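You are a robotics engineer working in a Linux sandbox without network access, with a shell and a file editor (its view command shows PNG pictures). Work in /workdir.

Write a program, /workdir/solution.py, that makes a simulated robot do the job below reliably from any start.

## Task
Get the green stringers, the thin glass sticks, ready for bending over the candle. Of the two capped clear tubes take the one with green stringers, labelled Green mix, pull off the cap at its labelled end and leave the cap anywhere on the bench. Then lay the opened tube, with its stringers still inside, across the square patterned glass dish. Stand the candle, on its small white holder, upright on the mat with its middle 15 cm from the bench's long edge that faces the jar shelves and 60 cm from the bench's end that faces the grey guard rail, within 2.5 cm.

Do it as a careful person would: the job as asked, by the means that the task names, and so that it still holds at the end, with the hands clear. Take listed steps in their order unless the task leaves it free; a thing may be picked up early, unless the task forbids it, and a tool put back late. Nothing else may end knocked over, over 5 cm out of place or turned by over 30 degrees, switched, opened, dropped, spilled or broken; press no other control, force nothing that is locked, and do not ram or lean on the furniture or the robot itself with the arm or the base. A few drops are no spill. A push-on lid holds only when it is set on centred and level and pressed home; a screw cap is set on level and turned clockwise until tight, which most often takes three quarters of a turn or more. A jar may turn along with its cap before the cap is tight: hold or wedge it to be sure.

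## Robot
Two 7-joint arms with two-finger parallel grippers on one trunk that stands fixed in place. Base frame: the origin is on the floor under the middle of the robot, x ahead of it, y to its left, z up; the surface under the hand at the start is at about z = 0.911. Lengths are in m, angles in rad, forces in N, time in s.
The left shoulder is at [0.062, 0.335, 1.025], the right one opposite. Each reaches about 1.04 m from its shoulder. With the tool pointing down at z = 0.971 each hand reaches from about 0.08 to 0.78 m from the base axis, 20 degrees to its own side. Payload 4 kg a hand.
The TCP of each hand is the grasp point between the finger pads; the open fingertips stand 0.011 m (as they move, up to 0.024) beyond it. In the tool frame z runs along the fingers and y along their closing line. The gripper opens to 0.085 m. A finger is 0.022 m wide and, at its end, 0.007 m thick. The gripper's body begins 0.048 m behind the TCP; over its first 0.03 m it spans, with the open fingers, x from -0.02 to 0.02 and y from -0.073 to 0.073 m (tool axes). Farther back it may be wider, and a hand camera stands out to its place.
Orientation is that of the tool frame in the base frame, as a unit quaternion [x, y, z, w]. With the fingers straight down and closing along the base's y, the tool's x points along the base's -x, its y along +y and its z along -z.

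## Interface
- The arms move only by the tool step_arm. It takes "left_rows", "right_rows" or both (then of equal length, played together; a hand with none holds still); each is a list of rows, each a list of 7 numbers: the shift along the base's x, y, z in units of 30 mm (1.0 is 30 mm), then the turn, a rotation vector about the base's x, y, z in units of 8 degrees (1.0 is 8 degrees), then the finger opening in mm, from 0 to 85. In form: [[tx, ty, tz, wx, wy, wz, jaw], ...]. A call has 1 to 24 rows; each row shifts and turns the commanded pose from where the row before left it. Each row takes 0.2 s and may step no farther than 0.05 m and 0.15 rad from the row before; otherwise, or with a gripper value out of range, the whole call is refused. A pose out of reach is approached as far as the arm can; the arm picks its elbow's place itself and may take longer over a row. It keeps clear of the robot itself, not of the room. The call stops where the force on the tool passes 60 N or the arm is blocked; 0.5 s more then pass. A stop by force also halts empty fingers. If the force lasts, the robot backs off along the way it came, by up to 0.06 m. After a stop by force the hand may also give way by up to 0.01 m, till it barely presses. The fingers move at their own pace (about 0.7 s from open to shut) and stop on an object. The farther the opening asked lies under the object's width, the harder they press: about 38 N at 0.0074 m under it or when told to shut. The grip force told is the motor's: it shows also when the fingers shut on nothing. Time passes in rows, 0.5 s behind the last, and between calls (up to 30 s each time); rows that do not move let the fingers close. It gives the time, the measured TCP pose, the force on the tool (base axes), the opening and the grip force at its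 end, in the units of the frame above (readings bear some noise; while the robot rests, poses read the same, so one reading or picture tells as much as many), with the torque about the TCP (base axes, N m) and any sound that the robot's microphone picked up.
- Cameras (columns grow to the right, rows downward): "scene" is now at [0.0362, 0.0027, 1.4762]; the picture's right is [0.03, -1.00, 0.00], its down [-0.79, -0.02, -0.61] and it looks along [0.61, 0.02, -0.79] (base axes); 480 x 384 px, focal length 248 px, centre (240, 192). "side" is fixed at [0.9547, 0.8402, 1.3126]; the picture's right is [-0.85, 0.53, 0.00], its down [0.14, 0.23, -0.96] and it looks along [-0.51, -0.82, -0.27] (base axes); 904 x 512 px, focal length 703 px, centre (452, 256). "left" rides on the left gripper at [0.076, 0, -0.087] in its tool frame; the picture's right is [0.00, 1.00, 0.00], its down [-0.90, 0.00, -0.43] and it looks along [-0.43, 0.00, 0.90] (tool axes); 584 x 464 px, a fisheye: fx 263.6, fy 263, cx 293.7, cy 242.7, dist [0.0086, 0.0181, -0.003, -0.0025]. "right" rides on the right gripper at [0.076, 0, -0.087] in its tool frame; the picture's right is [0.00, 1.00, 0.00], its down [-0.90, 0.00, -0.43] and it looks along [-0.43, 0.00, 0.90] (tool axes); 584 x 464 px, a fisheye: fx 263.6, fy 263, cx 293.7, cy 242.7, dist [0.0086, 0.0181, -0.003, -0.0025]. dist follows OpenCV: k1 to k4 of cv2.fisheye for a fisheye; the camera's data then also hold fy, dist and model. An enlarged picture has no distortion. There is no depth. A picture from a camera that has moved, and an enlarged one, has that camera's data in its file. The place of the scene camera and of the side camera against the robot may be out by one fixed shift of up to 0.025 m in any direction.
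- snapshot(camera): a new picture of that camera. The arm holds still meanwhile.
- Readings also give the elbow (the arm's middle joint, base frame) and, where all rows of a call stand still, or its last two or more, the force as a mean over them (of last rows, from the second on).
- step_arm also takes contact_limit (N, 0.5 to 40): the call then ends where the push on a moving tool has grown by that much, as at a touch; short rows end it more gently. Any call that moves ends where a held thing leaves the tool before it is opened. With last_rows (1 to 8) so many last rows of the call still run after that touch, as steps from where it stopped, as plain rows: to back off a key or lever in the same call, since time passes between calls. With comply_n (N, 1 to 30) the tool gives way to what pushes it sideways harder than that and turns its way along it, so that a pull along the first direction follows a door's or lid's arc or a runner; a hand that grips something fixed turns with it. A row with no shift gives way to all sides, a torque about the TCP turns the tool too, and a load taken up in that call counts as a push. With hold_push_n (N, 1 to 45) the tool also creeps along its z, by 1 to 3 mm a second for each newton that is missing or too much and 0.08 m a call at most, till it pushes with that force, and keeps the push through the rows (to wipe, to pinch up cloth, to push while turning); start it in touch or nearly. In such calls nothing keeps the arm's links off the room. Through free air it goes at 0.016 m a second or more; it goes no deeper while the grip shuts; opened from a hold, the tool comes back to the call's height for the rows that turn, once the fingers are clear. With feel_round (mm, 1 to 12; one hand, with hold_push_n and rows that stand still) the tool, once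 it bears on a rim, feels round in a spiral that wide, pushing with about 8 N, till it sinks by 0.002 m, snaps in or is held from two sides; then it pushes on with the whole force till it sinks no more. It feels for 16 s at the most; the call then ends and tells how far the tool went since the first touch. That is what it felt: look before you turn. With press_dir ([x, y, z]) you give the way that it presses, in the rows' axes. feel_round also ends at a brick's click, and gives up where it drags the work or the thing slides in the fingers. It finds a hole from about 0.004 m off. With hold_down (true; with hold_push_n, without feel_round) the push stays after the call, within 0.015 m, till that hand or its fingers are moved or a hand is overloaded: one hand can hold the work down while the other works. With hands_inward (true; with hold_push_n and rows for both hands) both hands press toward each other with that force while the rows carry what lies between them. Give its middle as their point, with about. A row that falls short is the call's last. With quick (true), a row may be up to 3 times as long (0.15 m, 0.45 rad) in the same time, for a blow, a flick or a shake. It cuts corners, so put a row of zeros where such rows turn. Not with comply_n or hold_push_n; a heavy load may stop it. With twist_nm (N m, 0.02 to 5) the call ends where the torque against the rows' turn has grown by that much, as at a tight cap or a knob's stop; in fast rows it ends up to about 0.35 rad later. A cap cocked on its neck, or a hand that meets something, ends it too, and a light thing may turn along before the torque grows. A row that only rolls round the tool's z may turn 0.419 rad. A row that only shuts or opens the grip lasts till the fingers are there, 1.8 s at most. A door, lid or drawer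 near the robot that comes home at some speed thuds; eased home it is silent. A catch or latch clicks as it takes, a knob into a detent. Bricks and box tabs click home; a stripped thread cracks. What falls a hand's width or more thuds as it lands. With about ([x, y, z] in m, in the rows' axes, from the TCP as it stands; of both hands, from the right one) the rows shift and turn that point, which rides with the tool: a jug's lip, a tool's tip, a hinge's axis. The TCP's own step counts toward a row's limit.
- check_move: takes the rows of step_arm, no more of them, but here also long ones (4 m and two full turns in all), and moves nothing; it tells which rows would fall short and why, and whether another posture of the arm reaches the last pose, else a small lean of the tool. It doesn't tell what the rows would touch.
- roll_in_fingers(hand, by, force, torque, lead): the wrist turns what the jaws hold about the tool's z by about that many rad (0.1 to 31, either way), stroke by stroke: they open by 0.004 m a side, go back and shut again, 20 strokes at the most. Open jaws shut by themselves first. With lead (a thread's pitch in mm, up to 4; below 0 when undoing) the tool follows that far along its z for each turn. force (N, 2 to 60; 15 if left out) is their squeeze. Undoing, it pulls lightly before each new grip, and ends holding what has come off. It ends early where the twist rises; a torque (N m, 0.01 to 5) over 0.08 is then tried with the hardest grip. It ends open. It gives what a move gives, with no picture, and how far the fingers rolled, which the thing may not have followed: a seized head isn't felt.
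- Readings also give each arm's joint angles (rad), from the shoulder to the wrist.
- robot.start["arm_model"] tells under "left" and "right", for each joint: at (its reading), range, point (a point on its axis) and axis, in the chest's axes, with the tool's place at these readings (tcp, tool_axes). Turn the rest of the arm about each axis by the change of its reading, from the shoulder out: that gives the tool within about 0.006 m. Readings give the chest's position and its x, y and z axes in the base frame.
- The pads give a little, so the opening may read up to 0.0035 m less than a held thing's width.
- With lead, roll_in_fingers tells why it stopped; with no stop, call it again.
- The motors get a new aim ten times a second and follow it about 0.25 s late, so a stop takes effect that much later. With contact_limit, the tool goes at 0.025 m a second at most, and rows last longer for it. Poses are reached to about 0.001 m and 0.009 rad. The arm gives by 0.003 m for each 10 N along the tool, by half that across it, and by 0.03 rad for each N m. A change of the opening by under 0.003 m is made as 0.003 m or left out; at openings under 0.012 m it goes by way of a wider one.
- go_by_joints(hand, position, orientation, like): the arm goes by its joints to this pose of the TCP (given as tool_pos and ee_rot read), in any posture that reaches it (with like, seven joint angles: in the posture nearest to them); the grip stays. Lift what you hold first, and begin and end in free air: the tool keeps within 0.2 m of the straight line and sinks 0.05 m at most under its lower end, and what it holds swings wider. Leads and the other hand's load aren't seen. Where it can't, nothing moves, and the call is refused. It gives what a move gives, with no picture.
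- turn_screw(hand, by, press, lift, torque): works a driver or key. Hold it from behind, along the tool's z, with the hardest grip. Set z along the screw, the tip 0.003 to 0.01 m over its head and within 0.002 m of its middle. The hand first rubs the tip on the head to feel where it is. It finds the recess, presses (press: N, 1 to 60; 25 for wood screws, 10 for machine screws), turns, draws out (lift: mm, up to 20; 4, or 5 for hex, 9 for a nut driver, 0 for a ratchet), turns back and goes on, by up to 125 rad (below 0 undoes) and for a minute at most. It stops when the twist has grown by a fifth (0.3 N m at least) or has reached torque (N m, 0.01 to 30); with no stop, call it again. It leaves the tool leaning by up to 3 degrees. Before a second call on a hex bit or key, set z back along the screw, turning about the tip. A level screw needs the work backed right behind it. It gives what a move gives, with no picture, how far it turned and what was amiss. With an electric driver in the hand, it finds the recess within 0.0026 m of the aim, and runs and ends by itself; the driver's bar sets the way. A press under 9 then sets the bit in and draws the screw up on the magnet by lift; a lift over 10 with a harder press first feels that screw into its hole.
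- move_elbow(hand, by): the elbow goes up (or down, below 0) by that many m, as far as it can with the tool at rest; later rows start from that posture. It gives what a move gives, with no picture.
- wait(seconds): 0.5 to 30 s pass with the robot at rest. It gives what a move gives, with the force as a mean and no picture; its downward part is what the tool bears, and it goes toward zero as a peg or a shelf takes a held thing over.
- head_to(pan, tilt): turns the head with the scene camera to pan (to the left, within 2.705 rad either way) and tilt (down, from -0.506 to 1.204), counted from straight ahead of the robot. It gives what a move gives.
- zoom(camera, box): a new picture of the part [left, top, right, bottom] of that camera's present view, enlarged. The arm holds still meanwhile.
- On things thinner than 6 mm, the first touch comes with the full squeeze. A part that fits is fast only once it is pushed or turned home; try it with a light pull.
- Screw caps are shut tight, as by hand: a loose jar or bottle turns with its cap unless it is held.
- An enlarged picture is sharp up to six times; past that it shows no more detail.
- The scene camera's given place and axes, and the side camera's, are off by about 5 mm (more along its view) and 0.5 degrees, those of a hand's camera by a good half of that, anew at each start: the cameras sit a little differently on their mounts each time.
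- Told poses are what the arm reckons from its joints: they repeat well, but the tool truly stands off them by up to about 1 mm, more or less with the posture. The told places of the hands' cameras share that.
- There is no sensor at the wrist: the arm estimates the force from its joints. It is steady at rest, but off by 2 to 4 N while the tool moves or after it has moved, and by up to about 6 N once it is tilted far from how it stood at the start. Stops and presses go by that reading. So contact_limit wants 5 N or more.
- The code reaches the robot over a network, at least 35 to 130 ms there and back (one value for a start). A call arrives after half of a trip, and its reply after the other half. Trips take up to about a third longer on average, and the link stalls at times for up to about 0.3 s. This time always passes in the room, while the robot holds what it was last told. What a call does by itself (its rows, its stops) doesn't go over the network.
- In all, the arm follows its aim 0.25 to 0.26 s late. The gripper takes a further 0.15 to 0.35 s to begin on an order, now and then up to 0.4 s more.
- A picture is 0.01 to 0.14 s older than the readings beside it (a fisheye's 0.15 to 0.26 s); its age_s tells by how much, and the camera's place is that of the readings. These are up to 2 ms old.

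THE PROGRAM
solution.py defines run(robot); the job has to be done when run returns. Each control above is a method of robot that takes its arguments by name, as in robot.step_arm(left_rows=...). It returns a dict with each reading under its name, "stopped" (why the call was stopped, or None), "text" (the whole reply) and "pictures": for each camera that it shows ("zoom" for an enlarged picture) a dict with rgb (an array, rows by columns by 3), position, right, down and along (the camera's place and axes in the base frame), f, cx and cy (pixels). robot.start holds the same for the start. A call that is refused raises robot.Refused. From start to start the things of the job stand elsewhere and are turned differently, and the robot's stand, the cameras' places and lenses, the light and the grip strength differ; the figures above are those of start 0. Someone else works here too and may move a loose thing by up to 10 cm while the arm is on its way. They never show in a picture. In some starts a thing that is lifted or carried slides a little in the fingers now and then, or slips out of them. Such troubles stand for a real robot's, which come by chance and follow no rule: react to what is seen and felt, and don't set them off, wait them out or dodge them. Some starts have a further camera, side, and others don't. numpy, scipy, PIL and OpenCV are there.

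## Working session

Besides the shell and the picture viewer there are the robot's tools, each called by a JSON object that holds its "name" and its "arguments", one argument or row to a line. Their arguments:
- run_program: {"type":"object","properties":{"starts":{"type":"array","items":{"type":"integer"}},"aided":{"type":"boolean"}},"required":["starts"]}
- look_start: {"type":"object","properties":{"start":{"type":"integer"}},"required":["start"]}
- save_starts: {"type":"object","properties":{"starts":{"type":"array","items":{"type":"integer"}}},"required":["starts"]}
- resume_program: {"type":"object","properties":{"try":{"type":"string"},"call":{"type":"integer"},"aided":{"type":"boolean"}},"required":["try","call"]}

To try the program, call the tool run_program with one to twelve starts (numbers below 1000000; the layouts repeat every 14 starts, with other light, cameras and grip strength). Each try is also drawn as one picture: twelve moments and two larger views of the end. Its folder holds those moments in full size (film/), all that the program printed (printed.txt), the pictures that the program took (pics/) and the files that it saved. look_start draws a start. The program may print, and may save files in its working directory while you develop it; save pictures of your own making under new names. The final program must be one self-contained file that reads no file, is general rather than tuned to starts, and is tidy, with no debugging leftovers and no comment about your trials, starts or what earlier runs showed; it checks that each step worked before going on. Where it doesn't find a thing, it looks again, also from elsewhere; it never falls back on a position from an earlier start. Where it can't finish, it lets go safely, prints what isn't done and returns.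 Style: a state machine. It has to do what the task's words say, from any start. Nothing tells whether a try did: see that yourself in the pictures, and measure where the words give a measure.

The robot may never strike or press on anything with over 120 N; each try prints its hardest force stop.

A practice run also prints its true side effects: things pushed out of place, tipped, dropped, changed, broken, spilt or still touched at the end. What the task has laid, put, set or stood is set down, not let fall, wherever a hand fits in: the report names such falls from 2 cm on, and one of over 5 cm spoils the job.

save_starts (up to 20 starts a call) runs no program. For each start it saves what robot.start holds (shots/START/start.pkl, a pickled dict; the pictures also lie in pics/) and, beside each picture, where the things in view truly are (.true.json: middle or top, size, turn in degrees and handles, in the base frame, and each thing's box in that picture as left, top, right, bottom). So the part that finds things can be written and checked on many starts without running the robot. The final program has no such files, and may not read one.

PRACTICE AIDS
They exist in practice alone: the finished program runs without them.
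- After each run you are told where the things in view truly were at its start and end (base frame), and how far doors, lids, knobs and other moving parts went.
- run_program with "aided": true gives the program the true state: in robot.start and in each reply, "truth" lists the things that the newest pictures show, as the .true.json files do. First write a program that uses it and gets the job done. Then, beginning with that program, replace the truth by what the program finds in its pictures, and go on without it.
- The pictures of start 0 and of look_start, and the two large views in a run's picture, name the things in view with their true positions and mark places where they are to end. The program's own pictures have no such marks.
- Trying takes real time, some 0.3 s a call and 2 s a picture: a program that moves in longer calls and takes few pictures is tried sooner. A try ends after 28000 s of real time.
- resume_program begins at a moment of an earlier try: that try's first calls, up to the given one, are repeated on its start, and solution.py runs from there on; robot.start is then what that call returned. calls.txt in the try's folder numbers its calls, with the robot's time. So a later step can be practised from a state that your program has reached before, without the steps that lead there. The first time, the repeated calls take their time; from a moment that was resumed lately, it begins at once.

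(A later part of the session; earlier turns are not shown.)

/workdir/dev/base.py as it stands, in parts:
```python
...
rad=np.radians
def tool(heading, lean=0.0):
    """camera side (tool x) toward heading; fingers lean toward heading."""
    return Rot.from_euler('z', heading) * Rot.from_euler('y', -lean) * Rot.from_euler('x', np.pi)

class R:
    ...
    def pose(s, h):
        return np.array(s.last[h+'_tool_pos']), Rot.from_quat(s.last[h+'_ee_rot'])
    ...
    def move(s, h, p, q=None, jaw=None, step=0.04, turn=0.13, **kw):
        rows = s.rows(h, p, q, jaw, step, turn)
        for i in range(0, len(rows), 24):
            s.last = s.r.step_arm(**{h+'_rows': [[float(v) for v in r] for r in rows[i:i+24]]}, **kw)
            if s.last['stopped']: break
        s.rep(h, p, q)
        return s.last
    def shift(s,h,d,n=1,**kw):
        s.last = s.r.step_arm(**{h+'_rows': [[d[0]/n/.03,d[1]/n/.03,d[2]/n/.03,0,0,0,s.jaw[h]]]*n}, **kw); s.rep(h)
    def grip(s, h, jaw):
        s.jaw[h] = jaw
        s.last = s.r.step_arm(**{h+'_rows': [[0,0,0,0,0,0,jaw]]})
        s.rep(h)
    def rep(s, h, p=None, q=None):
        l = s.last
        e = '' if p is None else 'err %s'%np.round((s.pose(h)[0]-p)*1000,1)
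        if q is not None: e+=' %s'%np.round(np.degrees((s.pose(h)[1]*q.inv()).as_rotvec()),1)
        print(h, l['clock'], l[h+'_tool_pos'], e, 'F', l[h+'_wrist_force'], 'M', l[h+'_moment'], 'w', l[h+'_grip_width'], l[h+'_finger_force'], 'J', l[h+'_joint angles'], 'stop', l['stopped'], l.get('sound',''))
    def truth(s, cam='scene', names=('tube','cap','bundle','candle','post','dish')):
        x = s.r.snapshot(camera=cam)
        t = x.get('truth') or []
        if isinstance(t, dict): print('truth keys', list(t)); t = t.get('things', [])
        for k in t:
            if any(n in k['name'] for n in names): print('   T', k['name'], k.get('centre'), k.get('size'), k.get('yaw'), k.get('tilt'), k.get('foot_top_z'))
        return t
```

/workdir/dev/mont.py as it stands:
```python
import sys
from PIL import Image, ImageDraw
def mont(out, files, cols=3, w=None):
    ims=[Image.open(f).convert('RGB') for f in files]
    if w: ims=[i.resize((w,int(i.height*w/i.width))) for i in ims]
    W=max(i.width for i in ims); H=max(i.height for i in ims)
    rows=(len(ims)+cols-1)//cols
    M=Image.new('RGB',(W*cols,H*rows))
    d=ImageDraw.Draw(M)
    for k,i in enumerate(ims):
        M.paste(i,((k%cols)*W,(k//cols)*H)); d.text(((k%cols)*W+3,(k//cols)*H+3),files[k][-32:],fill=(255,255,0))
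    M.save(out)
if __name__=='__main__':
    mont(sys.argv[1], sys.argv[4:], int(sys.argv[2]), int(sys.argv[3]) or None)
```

```bash
cd /workdir; head -32 runs/003_start0/printed.txt | cut -c1-260; ls runs/003_start0/pics | grep png; P=runs/003_start0/pics; python3 dev/mont.py pics/m1.png 3 584 $(ls $P/*.png | grep -v 000_ | head -12)
```

```text
<class 'list'>
right 3.0 [0.3795, -0.4999, 1.2003] err [-0.5  0.1  0.3] [-0.1 -0.1 -0.2] F [-1.2, 0.4, -0.4] M [0.04, -0.25, -0.31] w 0.0851 0.0 J [0.367, 0.183, 1.108, 1.25, -0.169, 1.805, 2.436] stop None 
right 4.8 [0.3806, -0.5499, 1.2] err [0.6 0.1 0. ] [-0.1  0.1  0.1] F [-0.2, 1.7, -1.0] M [-0.3, -0.03, -0.12] w 0.0851 0.1 J [0.211, 0.321, 1.255, 1.166, -0.316, 1.861, 1.984] stop None 
left 7.6 [0.4201, 0.0988, 1.1999] err [ 0.1 -1.2 -0.1] [ 0.1  0.1 -0.1] F [1.9, -2.3, -0.1] M [0.2, 0.21, 0.13] w 0.0851 0.1 J [0.456, 0.312, -0.185, 0.995, 0.059, 1.841, 1.131] stop None 
left 10.4 [0.4197, -0.0002, 1.201] err [-0.3 -0.2  1. ] [ 0.2 -0.   0.1] F [1.5, -0.2, -1.5] M [-0.08, 0.21, 0.04] w 0.0851 0.0 J [0.757, 0.482, 0.037, 0.721, -0.016, 1.941, -0.365] stop None 
left 12.7 [0.5014, -0.2237, 1.0382] err [ 0.7 -0.5 -0.4] [-0.1 -0.   0. ] F [1.0, -2.1, 0.1] M [0.21, 0.3, 0.09] w 0.0248 0.0 J [1.012, 0.808, 0.087, 0.719, 0.134, 1.326, -0.609] stop None 
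left 13.8 [0.4996, -0.2223, 0.9635] err [-1.1  0.9 -0.1] [-0.1 -0.   0. ] F [-1.3, 0.0, -1.6] M [0.15, -0.32, 0.12] w 0.0248 0.1 J [1.021, 0.817, 0.091, 0.941, 0.147, 1.098, -0.651] stop None 
left 14.6 [0.5011, -0.2234, 0.9636] err [ 0.4 -0.2 -0. ] [-0.1 -0.   0. ] F [-0.8, -0.8, -1.2] M [0.11, -0.18, 0.08] w 0.0244 0.1 J [1.019, 0.824, 0.089, 0.929, 0.145, 1.105, -0.649] stop None 
left 16.6 [0.5014, -0.2224, 0.9462] err [0.7 0.8 7.6] [-0.1 -0.  -0.1] F [1.5, -2.0, -0.8] M [0.31, 0.07, 0.19] w 0.0244 0.0 J [1.019, 0.833, 0.089, 0.967, 0.147, 1.058, -0.654] stop stopped in row 5 (left hand): the force on the tool changed by as much as was
left 18.2 [0.5013, -0.2226, 0.9462]  F [1.5, -2.8, -1.1] M [0.27, 0.07, 0.17] w 0.0159 38.2 J [1.019, 0.833, 0.091, 0.967, 0.147, 1.058, -0.656] stop None 
   T stringer tube [0.508, -0.226, 0.921] [0.02, 0.02, 0.447] 68.0 90 [0.911, 0.93]
   T fused glass dish [0.447, 0.27, 0.923] [0.179, 0.181, 0.025] -1.0 0 [0.911, 0.936]
   T kiln post [0.524, 0.05, 0.92] [0.028, 0.028, 0.019] 87.0 0 [0.911, 0.93]
   T stringer bundle [0.506, -0.225, 0.92] [0.012, 0.012, 0.43] 68.0 90 [0.914, 0.926]
   T stringer tube [0.517, -0.259, 0.921] [0.02, 0.02, 0.447] 70.0 90 [0.911, 0.93]
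   T stringer bundle [0.516, -0.258, 0.92] [0.012, 0.012, 0.43] 70.0 90 [0.914, 0.926]
left 19.7 [0.4996, -0.2238, 0.9788] err [-1.1 -0.6  0.2] [-0.1 -0.  -0.1] F [0.6, -1.3, -1.4] M [0.08, 0.02, -0.07] w 0.0159 37.6 J [1.019, 0.815, 0.087, 0.895, 0.143, 1.145, -0.642] stop None 
   T stringer tube [0.506, -0.227, 0.953] [0.02, 0.02, 0.447] 68.0 90 [0.943, 0.963]
   T fused glass dish [0.447, 0.27, 0.923] [0.179, 0.181, 0.025] -1.0 0 [0.911, 0.936]
   T kiln post [0.524, 0.05, 0.92] [0.028, 0.028, 0.019] 87.0 0 [0.911, 0.93]
   T stringer bundle [0.505, -0.226, 0.952] [0.012, 0.012, 0.43] 68.0 90 [0.946, 0.958]
   T stringer tube [0.517, -0.259, 0.921] [0.02, 0.02, 0.447] 70.0 90 [0.911, 0.93]
   T stringer bundle [0.516, -0.258, 0.92] [0.012, 0.012, 0.43] 70.0 90 [0.914, 0.926]
clock: 21.4
left_tool_pos: [0.5, -0.2233, 0.9784]
left_ee_rot: [0.968, -0.179, 0.172, 0.032]
left_wrist_force: [1.7, -0.9, -1.5]
left_mean force: [1.61, -0.86, -1.51]
left_moment: [0.01, 0.16, -0.07]
left_grip_width: 0.0159
left_finger_force: 37.9
left_joint angles: [1.019, 0.815, 0.087, 0.897, 0.145, 1.143, -0.642]
000_left.png
000_right.png
000_scene.png
000_side.png
006_left.png
011_left.png
012_zoom.png
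014_left.png
015_zoom.png
018_scene.png
020_left.png
024_side.png
025_scene.png
027_right.png
028_scene.png
```

View /workdir/pics/m1.png

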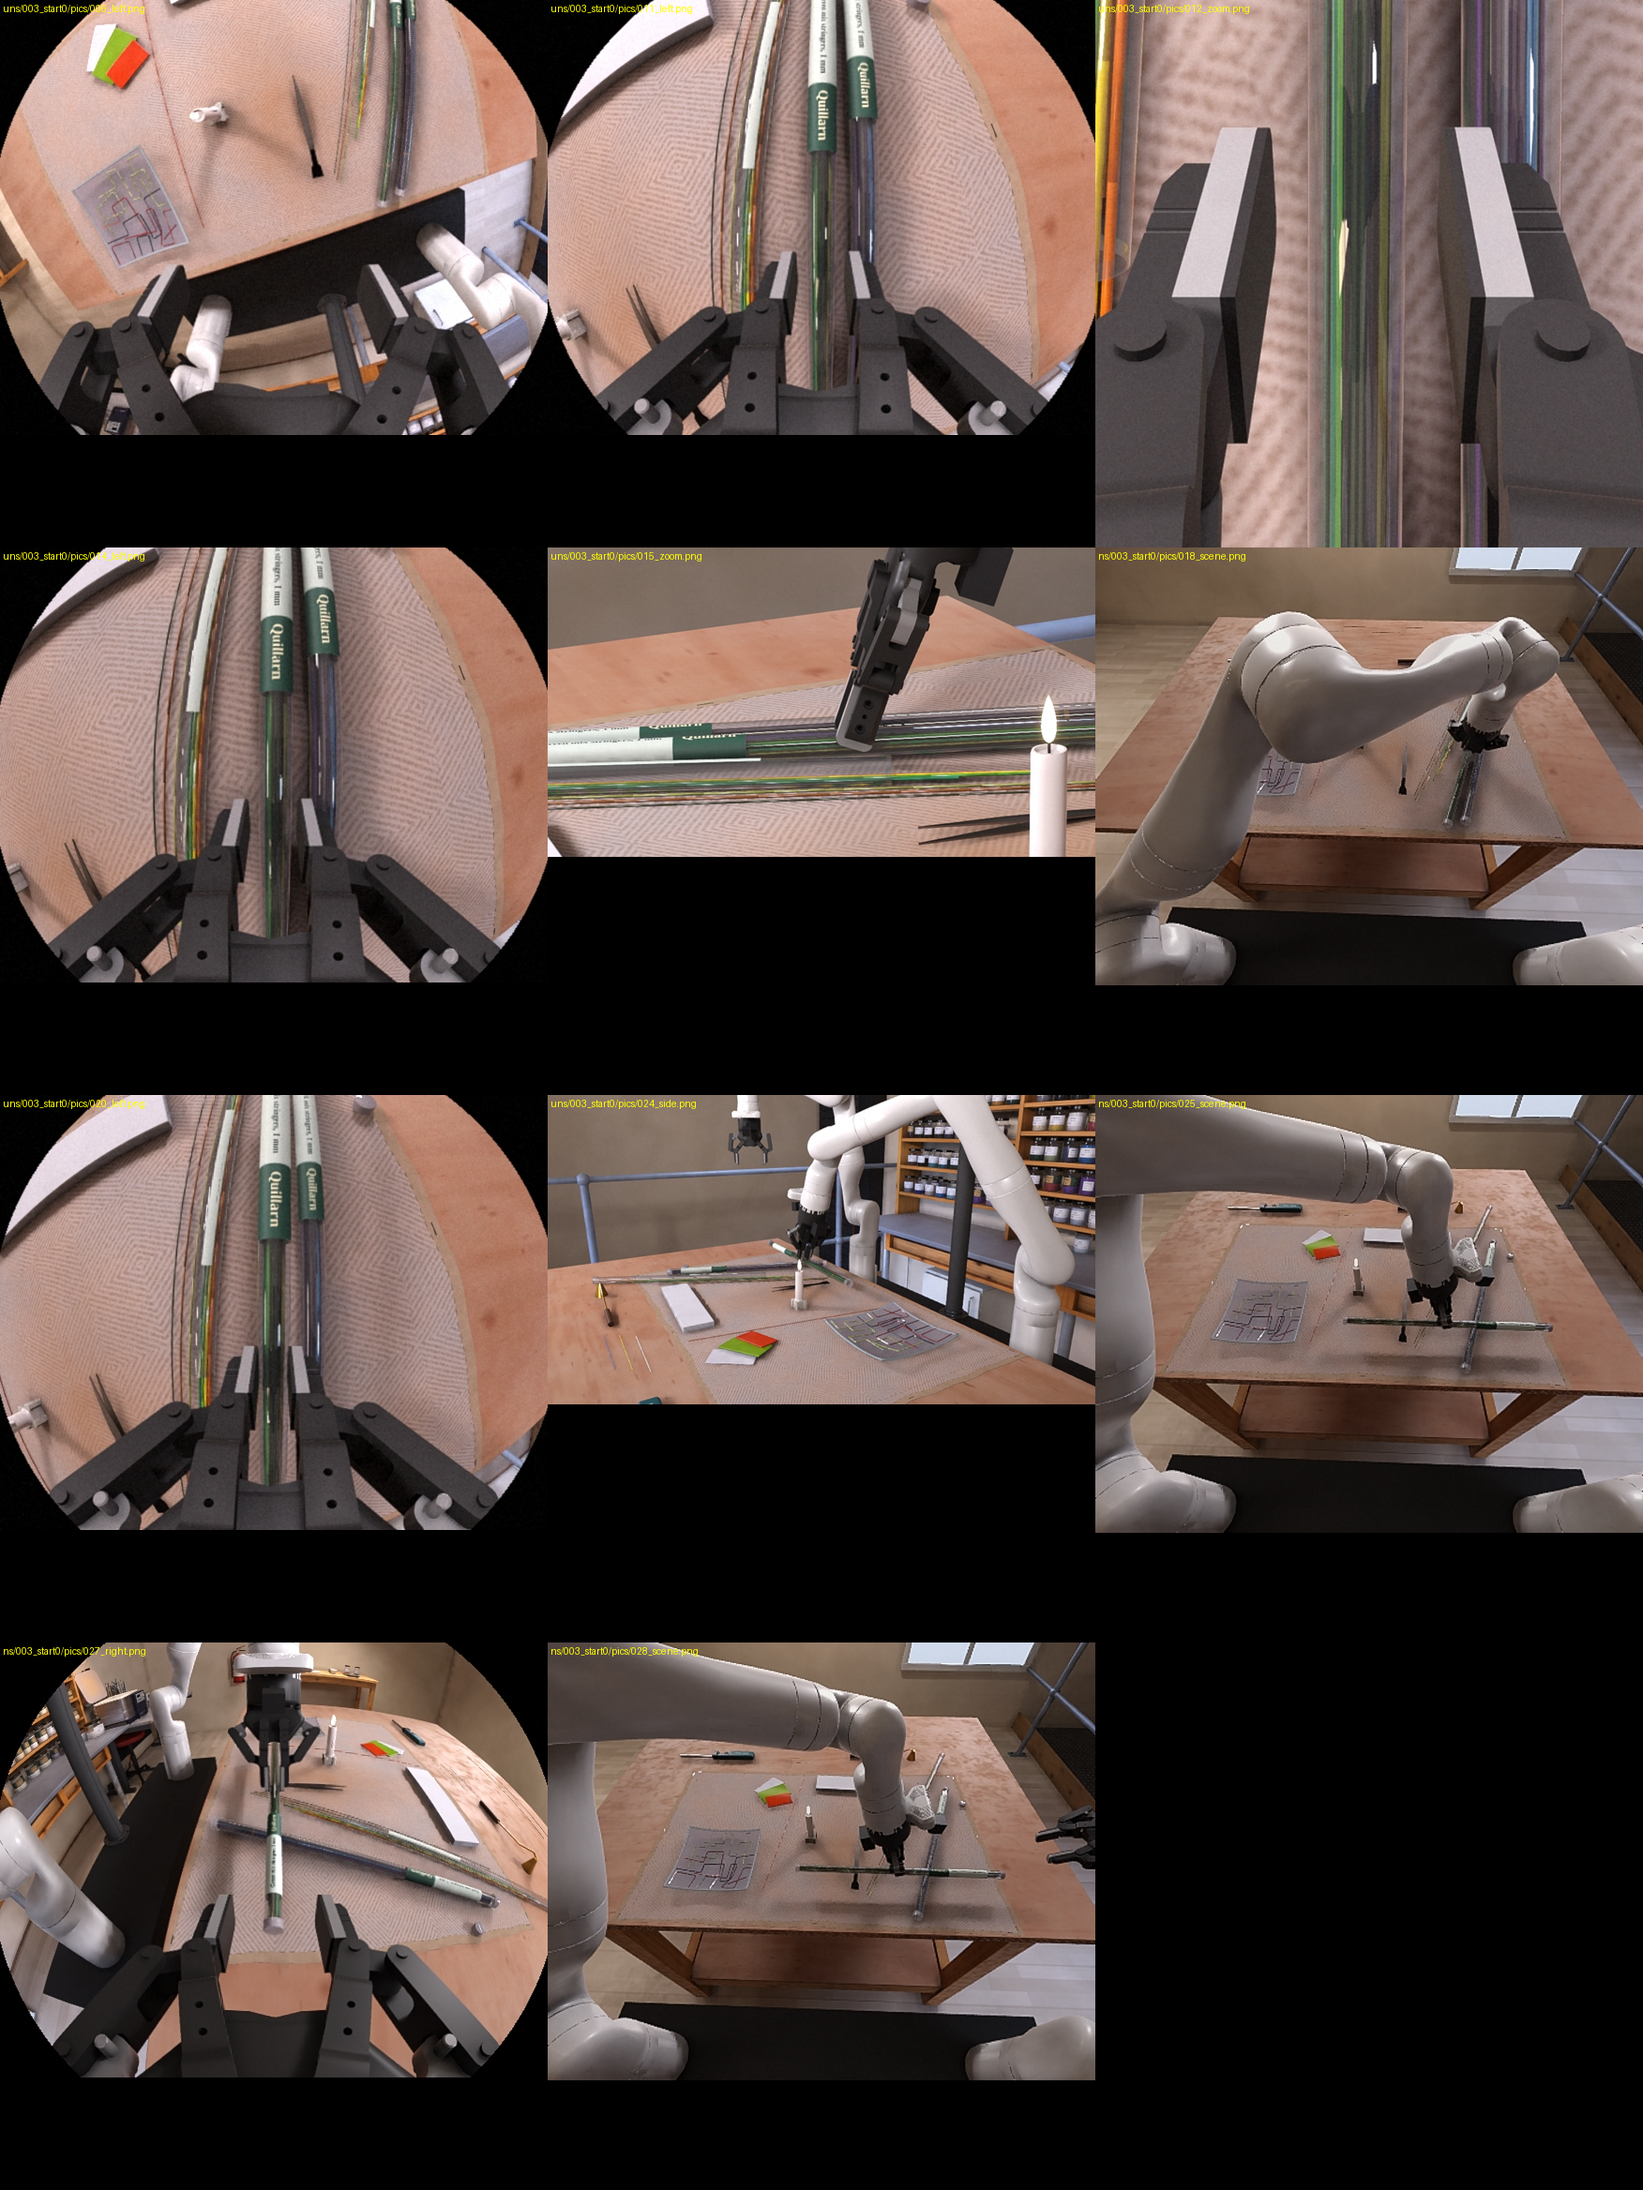

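```bash
cd /workdir; cat dev/base.py > solution.py; cat >> solution.py <<'EOF'
def run(robot):
    r = R(robot)
    r.move('right', [0.38, -0.55, 1.2], tool(rad(90)))
    r.move('left', [0.42, 0.1, 1.2], tool(rad(-100)))
    r.move('left', [0.42, 0.0, 1.2], tool(rad(-21)))
    psi = rad(-21); lean = rad(20); q = tool(psi, lean)
    c = np.array([0.508, -0.226, 0.921]); z = q.apply([0,0,1]); n=np.array([-np.sin(psi),np.cos(psi),0])
    p = c - z*0.019; p[2] = 0.921+0.0254
    r.move('left', p + [0,0,0.1], q, jaw=23)
    r.move('left', p + [0,0,0.02], q)
    r.move('left', p + [0,0,0.02], q)
    r.move('left', p + [0,0,0.003], q, step=0.005, contact_limit=8)
    robot.zoom(camera='left', box=[220,230,370,380])
    q = tool(psi-rad(2), lean)
    r.move('left', p + [0,0,0.002]+n*0.009, q, step=0.003)
    robot.snapshot(camera='left')
    r.move('left', p + [0,0,-0.012]+n*0.009, q, step=0.003, contact_limit=8)
    robot.zoom(camera='side', box=[260,220,410,330])
    r.shift('left',[0,0,0.002])
    r.grip('left', 0)
    r.truth('left')
    p=r.pose('left')[0]
    r.move('left', p + [0,0,0.04], q, step=0.01)
    q2 = tool(rad(-90), lean)
    r.move('left', [0.40,-0.14,p[2]+0.04], q2, step=0.02, turn=0.08)
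    t=[k for k in r.truth('scene') if k['name']=='stringer tube' and k['centre'][2]>0.94][0]
    a=rad(t['yaw']-90); d=np.array([np.cos(a),np.sin(a),0]); 
    if d[1]>0: d=-d
    end=np.array(t['centre'])+d*0.2235
    print('end',end)
    ln=rad(60); q=tool(np.arctan2(-d[1],-d[0]),ln)
    corner=q.apply([0.011,0,0.0235])
    tipc=q.apply([0,0,0.0235])
    p=end-d*0.0085; 
    p=p-corner*[1,1,0]; p[2]=end[2]-(corner[2]+tipc[2])/2
    r.move('right', p+d*0.04+[0,0,0.06], q, jaw=40)
    r.truth('right')
    r.move('right', p+d*0.03, q)
    r.truth('right')
    r.move('right', p, q, step=0.01)
    r.move('right', p, q, step=0.01)
    robot.zoom(camera='right', box=[220,230,370,380])
    r.grip('right',0)
    robot.zoom(camera='right', box=[220,230,370,380])
    for i in range(10):
        r.shift('right', d*0.003,1); r.rep('left')
    r.truth('right'); r.truth('scene')
    robot.zoom(camera='right', box=[220,230,370,380])
EOF
```

```text
(no output)
```

{"name": "run_program", "arguments": {
  "starts": [0],
  "aided": true
}}

```text
start 0: the program ran to its end; ended at 42 s after 40 calls; force stops 0; side effects: tube is still touched; tube/cap is still touched; picture: runs/004_start0/film.png
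truly, at the start (base frame, m): stringer tube middle [0.508, -0.226, 0.921], turned 69.0 degrees; fused glass dish middle [0.447, 0.27, 0.923], turned -1.0 degrees; kiln post middle [0.524, 0.05, 0.92], turned 87.0 degrees; mesh mat top [0.55, 0.01, 0.911], turned 90.0 degrees; stringer section middle [0.444, 0.139, 0.912], turned to -0.0 degrees (shut 0.0, open 135.0); candle middle [0.524, 0.052, 0.968], turned 90.0 degrees; stringer section middle [0.477, 0.134, 0.912], turned to -0.0 degrees (shut 0.0, open 135.0); stringer section middle [0.509, 0.129, 0.912], turned to -0.0 degrees (shut 0.0, open 135.0); stringer section middle [0.541, 0.124, 0.912], turned to -0.0 degrees (shut 0.0, open 135.0); tweezers middle [0.457, -0.064, 0.912], turned -6.0 degrees; tweezers arm middle [0.469, -0.065, 0.916], turned to -0.0 degrees (shut 0.0, open 4.0); glass stringer middle [0.573, 0.119, 0.912], turned -9.0 degrees; stringer section middle [0.491, -0.161, 0.914], turned to 0.0 degrees (shut 0.0, open 135.0); stringer bundle middle [0.506, -0.226, 0.92], turned 69.0 degrees; stringer tube middle [0.517, -0.258, 0.921], turned 70.0 degrees; stringer section middle [0.606, 0.114, 0.912], turned to -0.0 degrees (shut 0.0, open 135.0)
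truly, at the end (base frame, m): stringer tube middle [0.4, -0.147, 0.96], turned 0.0 degrees; fused glass dish middle [0.447, 0.27, 0.923], turned -1.0 degrees; kiln post middle [0.524, 0.05, 0.92], turned 87.0 degrees; mesh mat top [0.55, 0.01, 0.911], turned 90.0 degrees; stringer bundle middle [0.4, -0.147, 0.959], turned 0.0 degrees; tube cap middle [0.4, -0.397, 0.959], turned 0.0 degrees; stringer section middle [0.428, -0.107, 0.911], turned to -0.0 degrees (shut 0.0, open 135.0); stringer section middle [0.451, -0.147, 0.914], turned to 0.0 degrees (shut 0.0, open 135.0); stringer section middle [0.455, -0.126, 0.912], turned to -0.0 degrees (shut 0.0, open 135.0); stringer section middle [0.465, -0.157, 0.914], turned to -0.0 degrees (shut 0.0, open 135.0); stringer section middle [0.482, -0.147, 0.912], turned to -0.0 degrees (shut 0.0, open 135.0); tweezers middle [0.457, -0.064, 0.912], turned -6.0 degrees; stringer section middle [0.486, -0.164, 0.914], turned to 0.0 degrees (shut 0.0, open 135.0); stringer section middle [0.491, -0.144, 0.912], turned to -0.0 degrees (shut 0.0, open 135.0); stringer section middle [0.491, -0.161, 0.914], turned to 0.0 degrees (shut 0.0, open 135.0); tweezers arm middle [0.469, -0.065, 0.916], turned to -0.0 degrees (shut 0.0, open 4.0)
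truly, parts that move: stringer section turns from 0 (shut) to 135 (open) degrees: -0 at the start, -0 to -0 on the way, -0 at the end; stringer section turns from 0 (shut) to 135 (open) degrees: -0 at the start, -0 to -0 on the way, -0 at the end; stringer section turns from 0 (shut) to 135 (open) degrees: -0 at the start, -0 to -0 on the way, -0 at the end; stringer section turns from 0 (shut) to 135 (open) degrees: -0 at the start, -0 to -0 on the way, -0 at the end; tweezers arm turns from 0 (shut) to 4 (open) degrees: -0 at the start, -0 to -0 on the way, -0 at the end; stringer section turns from 0 (shut) to 135 (open) degrees: 0 at the start, 0 to 0 on the way, 0 at the end; stringer section turns from 0 (shut) to 135 (open) degrees: -0 at the start, -0 to -0 on the way, -0 at the end; stringer section turns from 0 (shut) to 135 (open) degrees: -0 at the start, -0 to -0 on the way, -0 at the end
]  F [1.7, -1.0, -1.4] M [0.12, 0.06, 0.03] w 0.0159 37.9 J [0.545, 0.565, -0.452, 1.44, 0.026, 0.906, 0.665] stop None 
right 38.7 [0.4007, -0.407, 0.9675]  F [-3.8, 2.7, -1.5] M [0.01, -0.3, -0.5] w 0.0196 37.4 J [-0.686, 0.689, 0.166, 1.695, -0.703, 1.693, 2.707] stop None 
left 38.7 [0.4003, -0.1402, 0.977]  F [1.5, -1.5, -1.5] M [0.17, 0.02, 0.01] w 0.0159 37.5 J [0.543, 0.565, -0.45, 1.44, 0.026, 0.906, 0.665] stop None 
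right 39.5 [0.4006, -0.4091, 0.9674]  F [-3.5, 2.9, -1.1] M [-0.03, -0.42, -0.45] w 0.0196 38.1 J [-0.689, 0.693, 0.166, 1.689, -0.702, 1.696, 2.707] stop None 
left 39.5 [0.4003, -0.1402, 0.977]  F [1.4, -1.4, -1.5] M [0.16, 0.02, 0.02] w 0.0159 37.7 J [0.543, 0.565, -0.45, 1.44, 0.026, 0.906, 0.665] stop None 
right 40.3 [0.3999, -0.4128, 0.9675]  F [-2.9, 2.8, -0.3] M [-0.11, -0.18, -0.38] w 0.0196 37.7 J [-0.696, 0.695, 0.168, 1.682, -0.698, 1.702, 2.709] stop None 
left 40.3 [0.4003, -0.1402, 0.9771]  F [1.5, -1.4, -1.5] M [0.16, 0.02, 0.01] w 0.0159 37.7 J [0.543, 0.565, -0.45, 1.44, 0.026, 0.906, 0.665] stop None 
right 41.1 [0.4002, -0.4155, 0.9675]  F [-2.9, 1.8, -0.4] M [-0.26, -0.26, -0.33] w 0.0196 37.9 J [-0.7, 0.698, 0.168, 1.674, -0.695, 1.707, 2.709] stop None 
left 41.1 [0.4003, -0.1402, 0.9771]  F [1.5, -1.4, -1.5] M [0.16, 0.02, 0.02] w 0.0159 37.8 J [0.543, 0.565, -0.45, 1.44, 0.026, 0.906, 0.665] stop None 
right 41.9 [0.4002, -0.4186, 0.9675]  F [-3.0, 1.6, -0.5] M [-0.16, -0.2, -0.3] w 0.0196 37.5 J [-0.703, 0.703, 0.168, 1.665, -0.693, 1.712, 2.709] stop None 
left 41.9 [0.4002, -0.1402, 0.9771]  F [1.5, -1.5, -1.5] M [0.17, 0.03, 0.01] w 0.0159 37.5 J [0.543, 0.565, -0.45, 1.44, 0.026, 0.906, 0.665] stop None 
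   T stringer tube [0.4, -0.147, 0.96] [0.02, 0.02, 0.447] 0.0 90 [0.949, 0.971]
   T fused glass dish [0.447, 0.27, 0.923] [0.179, 0.181, 0.025] -1.0 0 [0.911, 0.936]
   T kiln post [0.524, 0.05, 0.92] [0.028, 0.028, 0.019] 87.0 0 [0.911, 0.93]
   T stringer bundle [0.4, -0.147, 0.959] [0.012, 0.012, 0.43] 0.0 90 [0.952, 0.966]
   T tube cap [0.4, -0.397, 0.959] [0.02, 0.02, 0.01] 0.0 90 [0.949, 0.969]
   T stringer tube [0.4, -0.147, 0.96] [0.02, 0.02, 0.447] 0.0 90 [0.949, 0.971]
   T fused glass dish [0.447, 0.27, 0.923] [0.179, 0.181, 0.025] -1.0 0 [0.911, 0.936]
   T kiln post [0.524, 0.05, 0.92] [0.028, 0.028, 0.019] 87.0 0 [0.911, 0.93]
   T stringer bundle [0.4, -0.147, 0.959] [0.012, 0.012, 0.43] 0.0 90 [0.952, 0.966]
   T tube cap [0.4, -0.397, 0.959] [0.02, 0.02, 0.01] 0.0 90 [0.949, 0.969]
```

```bash
cd /workdir; grep -v -e dish -e kiln -e candle runs/004_start0/printed.txt | sed -e 's/ J \[[^]]*\]//' | head -52 | cut -c1-200; P=runs/004_start0/pics; python3 dev/mont.py pics/m1.png 4 440 $(ls $P/*.png | grep -v -e 000_ -e scene | head -12)
```

```text
right 3.4 [0.3801, -0.5503, 1.1995] err [ 0.1 -0.3 -0.5] [0.1 0.1 0.2] F [-0.5, 0.2, 0.2] M [0.06, -0.16, -0.31] w 0.0851 0.0 stop None 
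left 6.2 [0.4199, 0.0995, 1.2] err [-0.1 -0.5  0. ] [ 0.1 -0.2  0.2] F [0.4, -0.8, -0.5] M [-0.04, 0.09, 0.12] w 0.0851 0.0 stop None 
left 8.9 [0.4199, -0.0, 1.2005] err [-0.1 -0.   0.5] [ 0.1 -0.  -0.1] F [-0.4, -1.4, -0.5] M [0.35, 0.01, 0.13] w 0.0851 0.1 stop None 
left 12.1 [0.5027, -0.2234, 1.0452] err [ 0.8  0.3 -1.2] [-0.3  0.  -0.4] F [0.3, -2.6, -0.9] M [0.42, 0.07, 0.24] w 0.0233 0.0 stop None 
left 13.1 [0.502, -0.2232, 0.9664] err [0.1 0.5 0. ] [-0.  -0.3  0.2] F [0.7, 0.2, 0.2] M [0.0, 0.06, 0.13] w 0.0233 0.1 stop None 
left 14.6 [0.5019, -0.2243, 0.9679] err [-0.  -0.6  1.5] [-0.1 -0.1  0.2] F [-0.3, -2.7, -0.8] M [0.39, -0.08, 0.08] w 0.0233 0.0 stop None 
left 16.0 [0.5013, -0.2235, 0.9481] err [-0.6  0.2 -1.3] [ 0.2  0.3 -0.2] F [0.8, -1.5, -1.3] M [0.26, -0.03, 0.21] w 0.0233 0.1 stop None 
left 17.5 [0.5056, -0.2151, 0.9501] err [0.4 0.2 1.7] [-0.2  0.2  0.1] F [-0.6, -3.9, 1.3] M [0.29, -0.17, 0.12] w 0.0233 1.4 stop None 
left 19.4 [0.5052, -0.2147, 0.9371] err [0.  0.6 2.7] [-0.  -0.3  0.1] F [-0.5, -0.9, 2.1] M [0.3, -0.07, 0.32] w 0.0233 0.1 stop None 
left 20.3 [0.5052, -0.2147, 0.9371]  F [-0.1, -1.2, 1.1] M [0.3, -0.07, 0.32] w 0.0233 0.2 stop None 
left 21.4 [0.505, -0.2158, 0.9374]  F [0.3, -2.5, 0.9] M [0.26, 0.04, 0.28] w 0.0159 38.0 stop None 
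   T stringer tube [0.511, -0.219, 0.921] [0.02, 0.02, 0.447] 67.0 90 [0.911, 0.93]
   T stringer bundle [0.51, -0.218, 0.92] [0.012, 0.012, 0.43] 67.0 90 [0.914, 0.926]
   T stringer tube [0.517, -0.258, 0.921] [0.02, 0.02, 0.447] 70.0 90 [0.911, 0.93]
   T stringer bundle [0.516, -0.258, 0.92] [0.012, 0.012, 0.43] 70.0 90 [0.914, 0.926]
left 23.1 [0.505, -0.2147, 0.9759] err [ 0.   1.1 -1.5] [0.1 0.2 0. ] F [0.7, -1.2, -1.6] M [0.22, 0.11, 0.0] w 0.0159 37.3 stop None 
left 26.7 [0.4001, -0.1401, 0.9767] err [ 0.1 -0.1 -0.7] [-0.  -0.1  0.1] F [2.0, 0.7, -4.4] M [0.03, 0.11, 0.14] w 0.0159 37.4 stop None 
   T stringer tube [0.4, -0.147, 0.96] [0.02, 0.02, 0.447] 0.0 90 [0.949, 0.971]
   T stringer bundle [0.4, -0.145, 0.959] [0.012, 0.012, 0.43] 0.0 90 [0.952, 0.966]
end [ 0.4    -0.3705  0.96  ]
right 29.2 [0.4003, -0.428, 1.0277] err [ 0.3 -0.1  0.7] [ 0.1  0.3 -0.6] F [-2.5, 0.1, 1.1] M [-0.29, -0.23, -0.42] w 0.04 0.0 stop None 
   T stringer tube [0.4, -0.147, 0.96] [0.02, 0.02, 0.447] 0.0 90 [0.949, 0.971]
   T stringer bundle [0.4, -0.145, 0.959] [0.012, 0.012, 0.43] 0.0 90 [0.952, 0.966]
   T tube cap [0.398, -0.367, 0.959] [0.02, 0.02, 0.01] 0.0 90 [0.949, 0.969]
right 30.3 [0.3992, -0.4177, 0.9663] err [-0.8  0.2 -0.7] [ 0.2 -0.1  0. ] F [-2.8, 2.6, -1.6] M [-0.1, -0.47, -0.28] w 0.04 0.1 stop None 
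   T stringer tube [0.4, -0.147, 0.96] [0.02, 0.02, 0.447] 0.0 90 [0.949, 0.971]
   T stringer bundle [0.4, -0.145, 0.959] [0.012, 0.012, 0.43] 0.0 90 [0.952, 0.966]
   T tube cap [0.398, -0.367, 0.959] [0.02, 0.02, 0.01] 0.0 90 [0.949, 0.969]
right 31.6 [0.4003, -0.3868, 0.967] err [0.3 1.1 0. ] [-0.1 -0.1  0.1] F [-2.2, 1.9, 0.2] M [-0.2, -0.09, -0.25] w 0.04 0.1 stop None 
right 32.4 [0.4003, -0.3882, 0.967] err [ 0.3 -0.3  0. ] [-0.  -0.1  0. ] F [-2.2, 2.1, 0.0] M [-0.22, -0.12, -0.28] w 0.04 0.1 stop None 
right 33.9 [0.4001, -0.3882, 0.967]  F [-2.9, 2.1, 0.3] M [-0.28, -0.08, -0.27] w 0.0196 38.1 stop None 
right 34.7 [0.4, -0.3902, 0.9674]  F [-3.0, 5.2, 0.0] M [-0.3, -0.16, -0.3] w 0.0196 37.9 stop None 
left 34.7 [0.3998, -0.1413, 0.9771]  F [2.2, -3.2, -1.3] M [0.09, 0.21, 0.31] w 0.0159 37.5 stop None 
right 35.5 [0.4001, -0.3917, 0.9677]  F [-3.4, 8.7, 0.3] M [-0.24, -0.19, -0.31] w 0.0196 37.9 stop None 
left 35.5 [0.3999, -0.1427, 0.9774]  F [3.0, -7.3, -1.2] M [0.26, 0.34, 0.31] w 0.0159 37.7 stop None 
right 36.3 [0.3998, -0.3931, 0.9675]  F [-3.7, 11.1, -0.1] M [-0.08, -0.3, -0.4] w 0.0196 38.1 stop None 
left 36.3 [0.3995, -0.1441, 0.9775]  F [2.4, -10.1, -0.9] M [0.32, 0.28, 0.4] w 0.0159 38.1 stop None 
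right 37.1 [0.3995, -0.3946, 0.9674]  F [-2.8, 13.2, 0.4] M [-0.06, -0.13, -0.2] w 0.0196 37.4 stop None 
left 37.1 [0.399, -0.1455, 0.9776]  F [2.3, -12.0, -2.6] M [0.3, 0.3, 0.25] w 0.0159 37.8 stop None 
right 37.9 [0.4004, -0.4036, 0.9672]  F [-3.4, 2.7, -1.3] M [-0.02, -0.21, -0.42] w 0.0196 37.8 stop None 
left 37.9 [0.3998, -0.1403, 0.9772]  F [1.7, -1.0, -1.4] M [0.12, 0.06, 0.03] w 0.0159 37.9 stop None 
right 38.7 [0.4007, -0.407, 0.9675]  F [-3.8, 2.7, -1.5] M [0.01, -0.3, -0.5] w 0.0196 37.4 stop None 
left 38.7 [0.4003, -0.1402, 0.977]  F [1.5, -1.5, -1.5] M [0.17, 0.02, 0.01] w 0.0159 37.5 stop None 
right 39.5 [0.4006, -0.4091, 0.9674]  F [-3.5, 2.9, -1.1] M [-0.03, -0.42, -0.45] w 0.0196 38.1 stop None 
left 39.5 [0.4003, -0.1402, 0.977]  F [1.4, -1.4, -1.5] M [0.16, 0.02, 0.02] w 0.0159 37.7 stop None 
right 40.3 [0.3999, -0.4128, 0.9675]  F [-2.9, 2.8, -0.3] M [-0.11, -0.18, -0.38] w 0.0196 37.7 stop None 
left 40.3 [0.4003, -0.1402, 0.9771]  F [1.5, -1.4, -1.5] M [0.16, 0.02, 0.01] w 0.0159 37.7 stop None 
right 41.1 [0.4002, -0.4155, 0.9675]  F [-2.9, 1.8, -0.4] M [-0.26, -0.26, -0.33] w 0.0196 37.9 stop None 
left 41.1 [0.4003, -0.1402, 0.9771]  F [1.5, -1.4, -1.5] M [0.16, 0.02, 0.02] w 0.0159 37.8 stop None 
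right 41.9 [0.4002, -0.4186, 0.9675]  F [-3.0, 1.6, -0.5] M [-0.16, -0.2, -0.3] w 0.0196 37.5 stop None 
left 41.9 [0.4002, -0.1402, 0.9771]  F [1.5, -1.5, -1.5] M [0.17, 0.03, 0.01] w 0.0159 37.5 stop None 
   T stringer tube [0.4, -0.147, 0.96] [0.02, 0.02, 0.447] 0.0 90 [0.949, 0.971]
```

View /workdir/pics/m1.png

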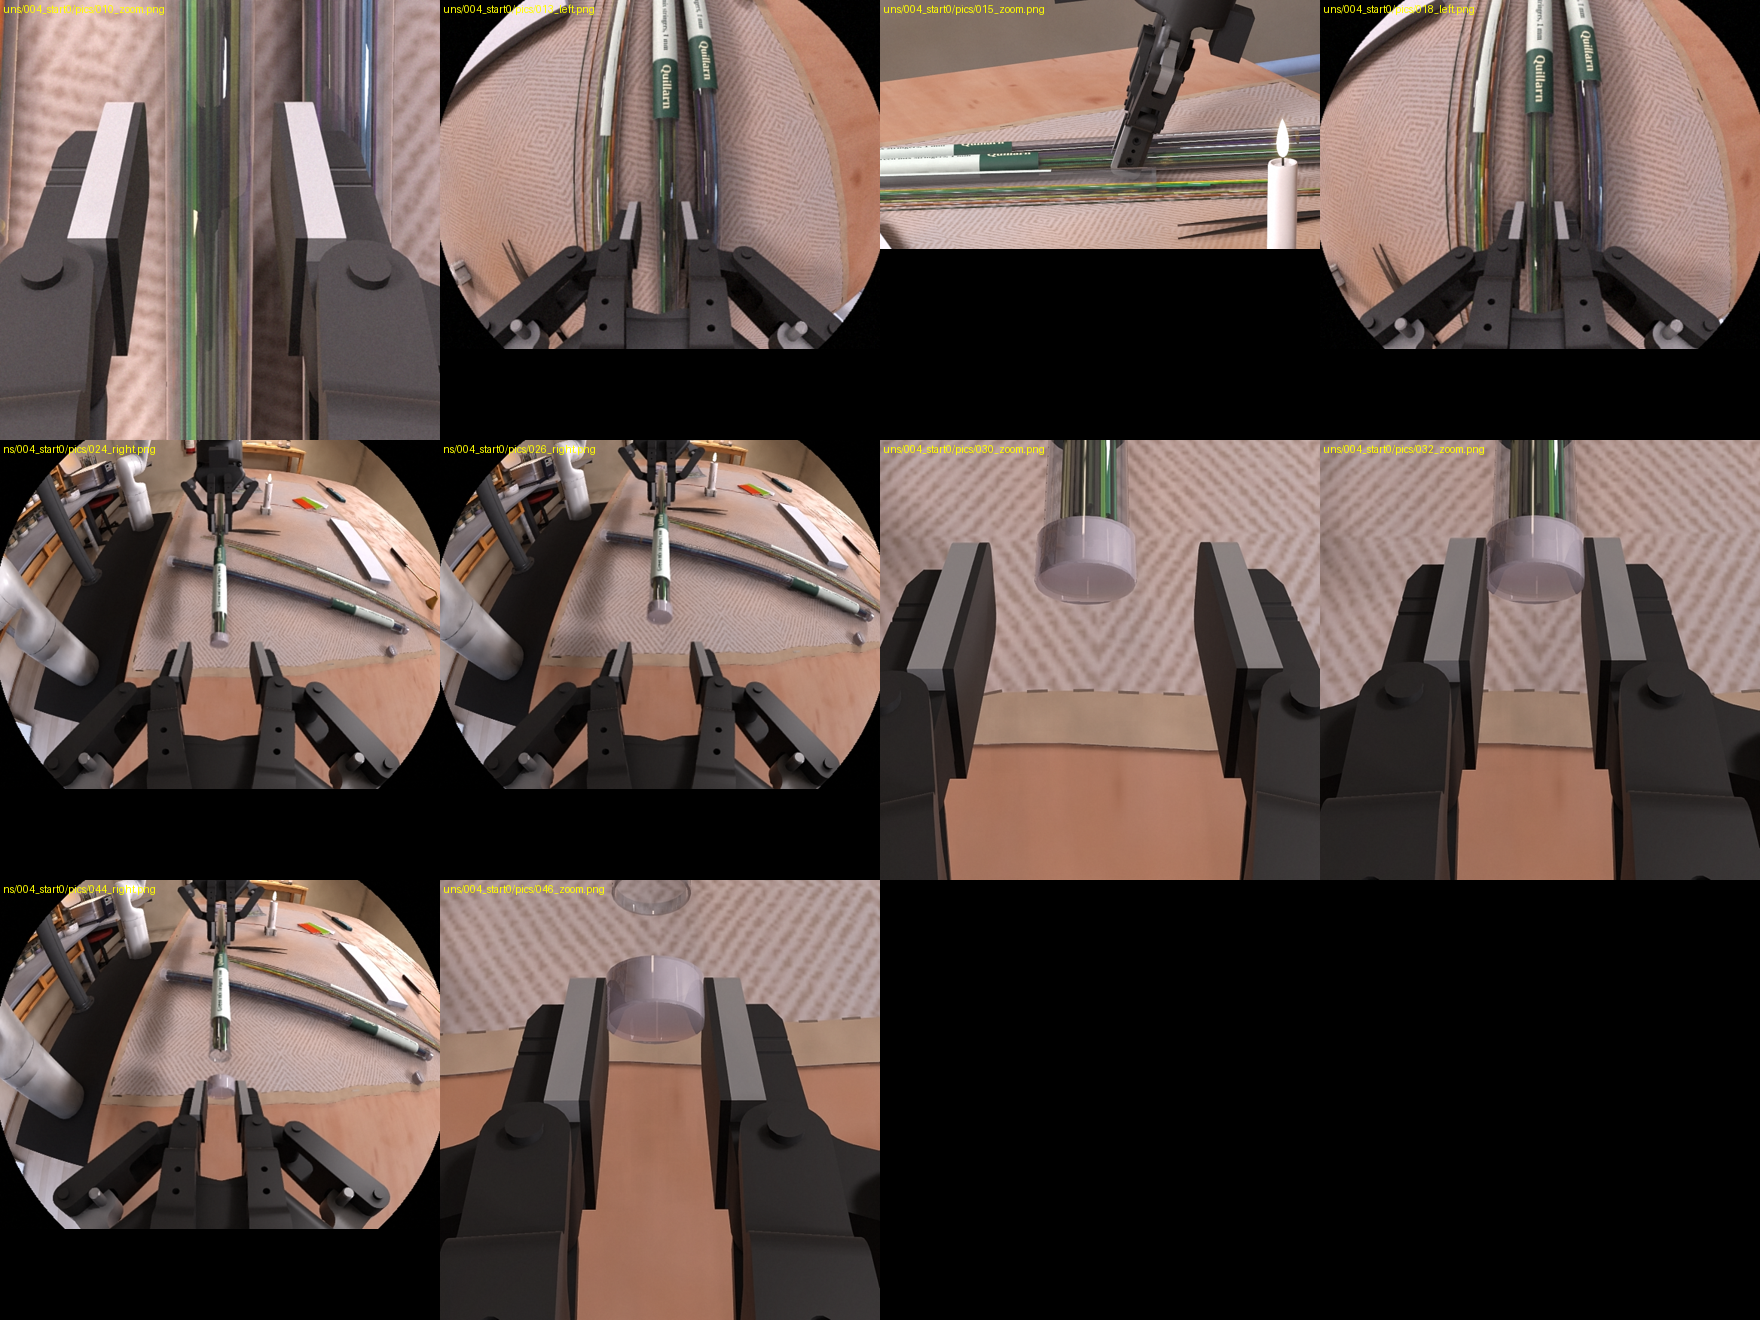

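```bash
cd /workdir; cat dev/base.py > solution.py; cat >> solution.py <<'EOF'
def run(robot):
    r = R(robot); r.jaw={'left':0,'right':0}
    r.last=robot.wait(seconds=0.5)
    p,q=r.pose('right'); cap=q.inv().apply(np.array([0.4,-0.397,0.959])-p); print('cap in tool',cap)
    r.move('right', p+[0,-0.07,0.02], q)
    q2=tool(rad(20),rad(-30))
    r.move('right', np.array([0.38,-0.48,0.96])-q2.apply(cap), q2, step=0.01, turn=0.1)
    r.truth('right',('cap',))
    r.move('right', np.array([0.38,-0.48,0.912])-q2.apply(cap), q2, step=0.005, contact_limit=5)
    robot.zoom(camera='scene',box=[380,160,480,240])
    r.grip('right',32)
    r.shift('right',[0,0,0.08],4)
    r.truth('right',('cap',))
    # tube
    p,q=r.pose('left')
    r.move('left',[0.36,0.27,p[2]],q,step=0.02)
    q2=tool(rad(-181),rad(20))
    tc=q.inv().apply(np.array([0,-0.0068,-0.017]))
    r.move('left',np.array([0.447,0.27,0.96])-q2.apply(tc),q2,step=0.01,turn=0.08)
    r.truth('left')
    r.move('left',np.array([0.447,0.27,0.925])-q2.apply(tc),q2,step=0.004,contact_limit=5)
    r.truth('left')
    robot.zoom(camera='side',box=[400,290,750,490])
    r.grip('left',28)
    r.shift('left',[0,0,0.06],4)
    r.truth('left')
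    r.move('left',[0.42,0.4,1.2],None)
    r.truth('side')
    robot.zoom(camera='side',box=[400,290,750,490])
    # candle
    q=tool(rad(87),rad(55)); corner=q.apply([-0.011,0,0.022]); d=np.array([np.cos(rad(87)),np.sin(rad(87)),0])
    c=np.array([0.524,0.05,0.911]); p=c+d*0.003+[0,0,0.003]-corner
    r.move('right',p-d*0.1+[0,0,0.1],q,jaw=50)
    r.truth('right',('candle','post'))
    r.move('right',p-d*0.05+[0,0,0.02],q)
    r.truth('right',('candle','post'))
    r.move('right',p+[0,0,0.005],q,step=0.01)
    r.move('right',p,q,step=0.003,contact_limit=5)
    r.grip('right',0)
    robot.zoom(camera='side',box=[300,220,520,370])
    robot.zoom(camera='scene',box=[200,110,320,200])
    r.shift('right',[0,0,0.015],3)
    r.truth('right',('candle','post'))
    p=r.pose('right')[0]
    r.move('right',p+[-0.094,-0.03,0],q,step=0.01)
    r.truth('right',('candle','post'))
    r.move('right',p+[-0.094,-0.03,0.02],tool(rad(87),rad(25)),step=0.01,turn=0.05)
    r.truth('side',('candle','post'))
    robot.zoom(camera='side',box=[340,220,560,370])
EOF
```

```text
(no output)
```

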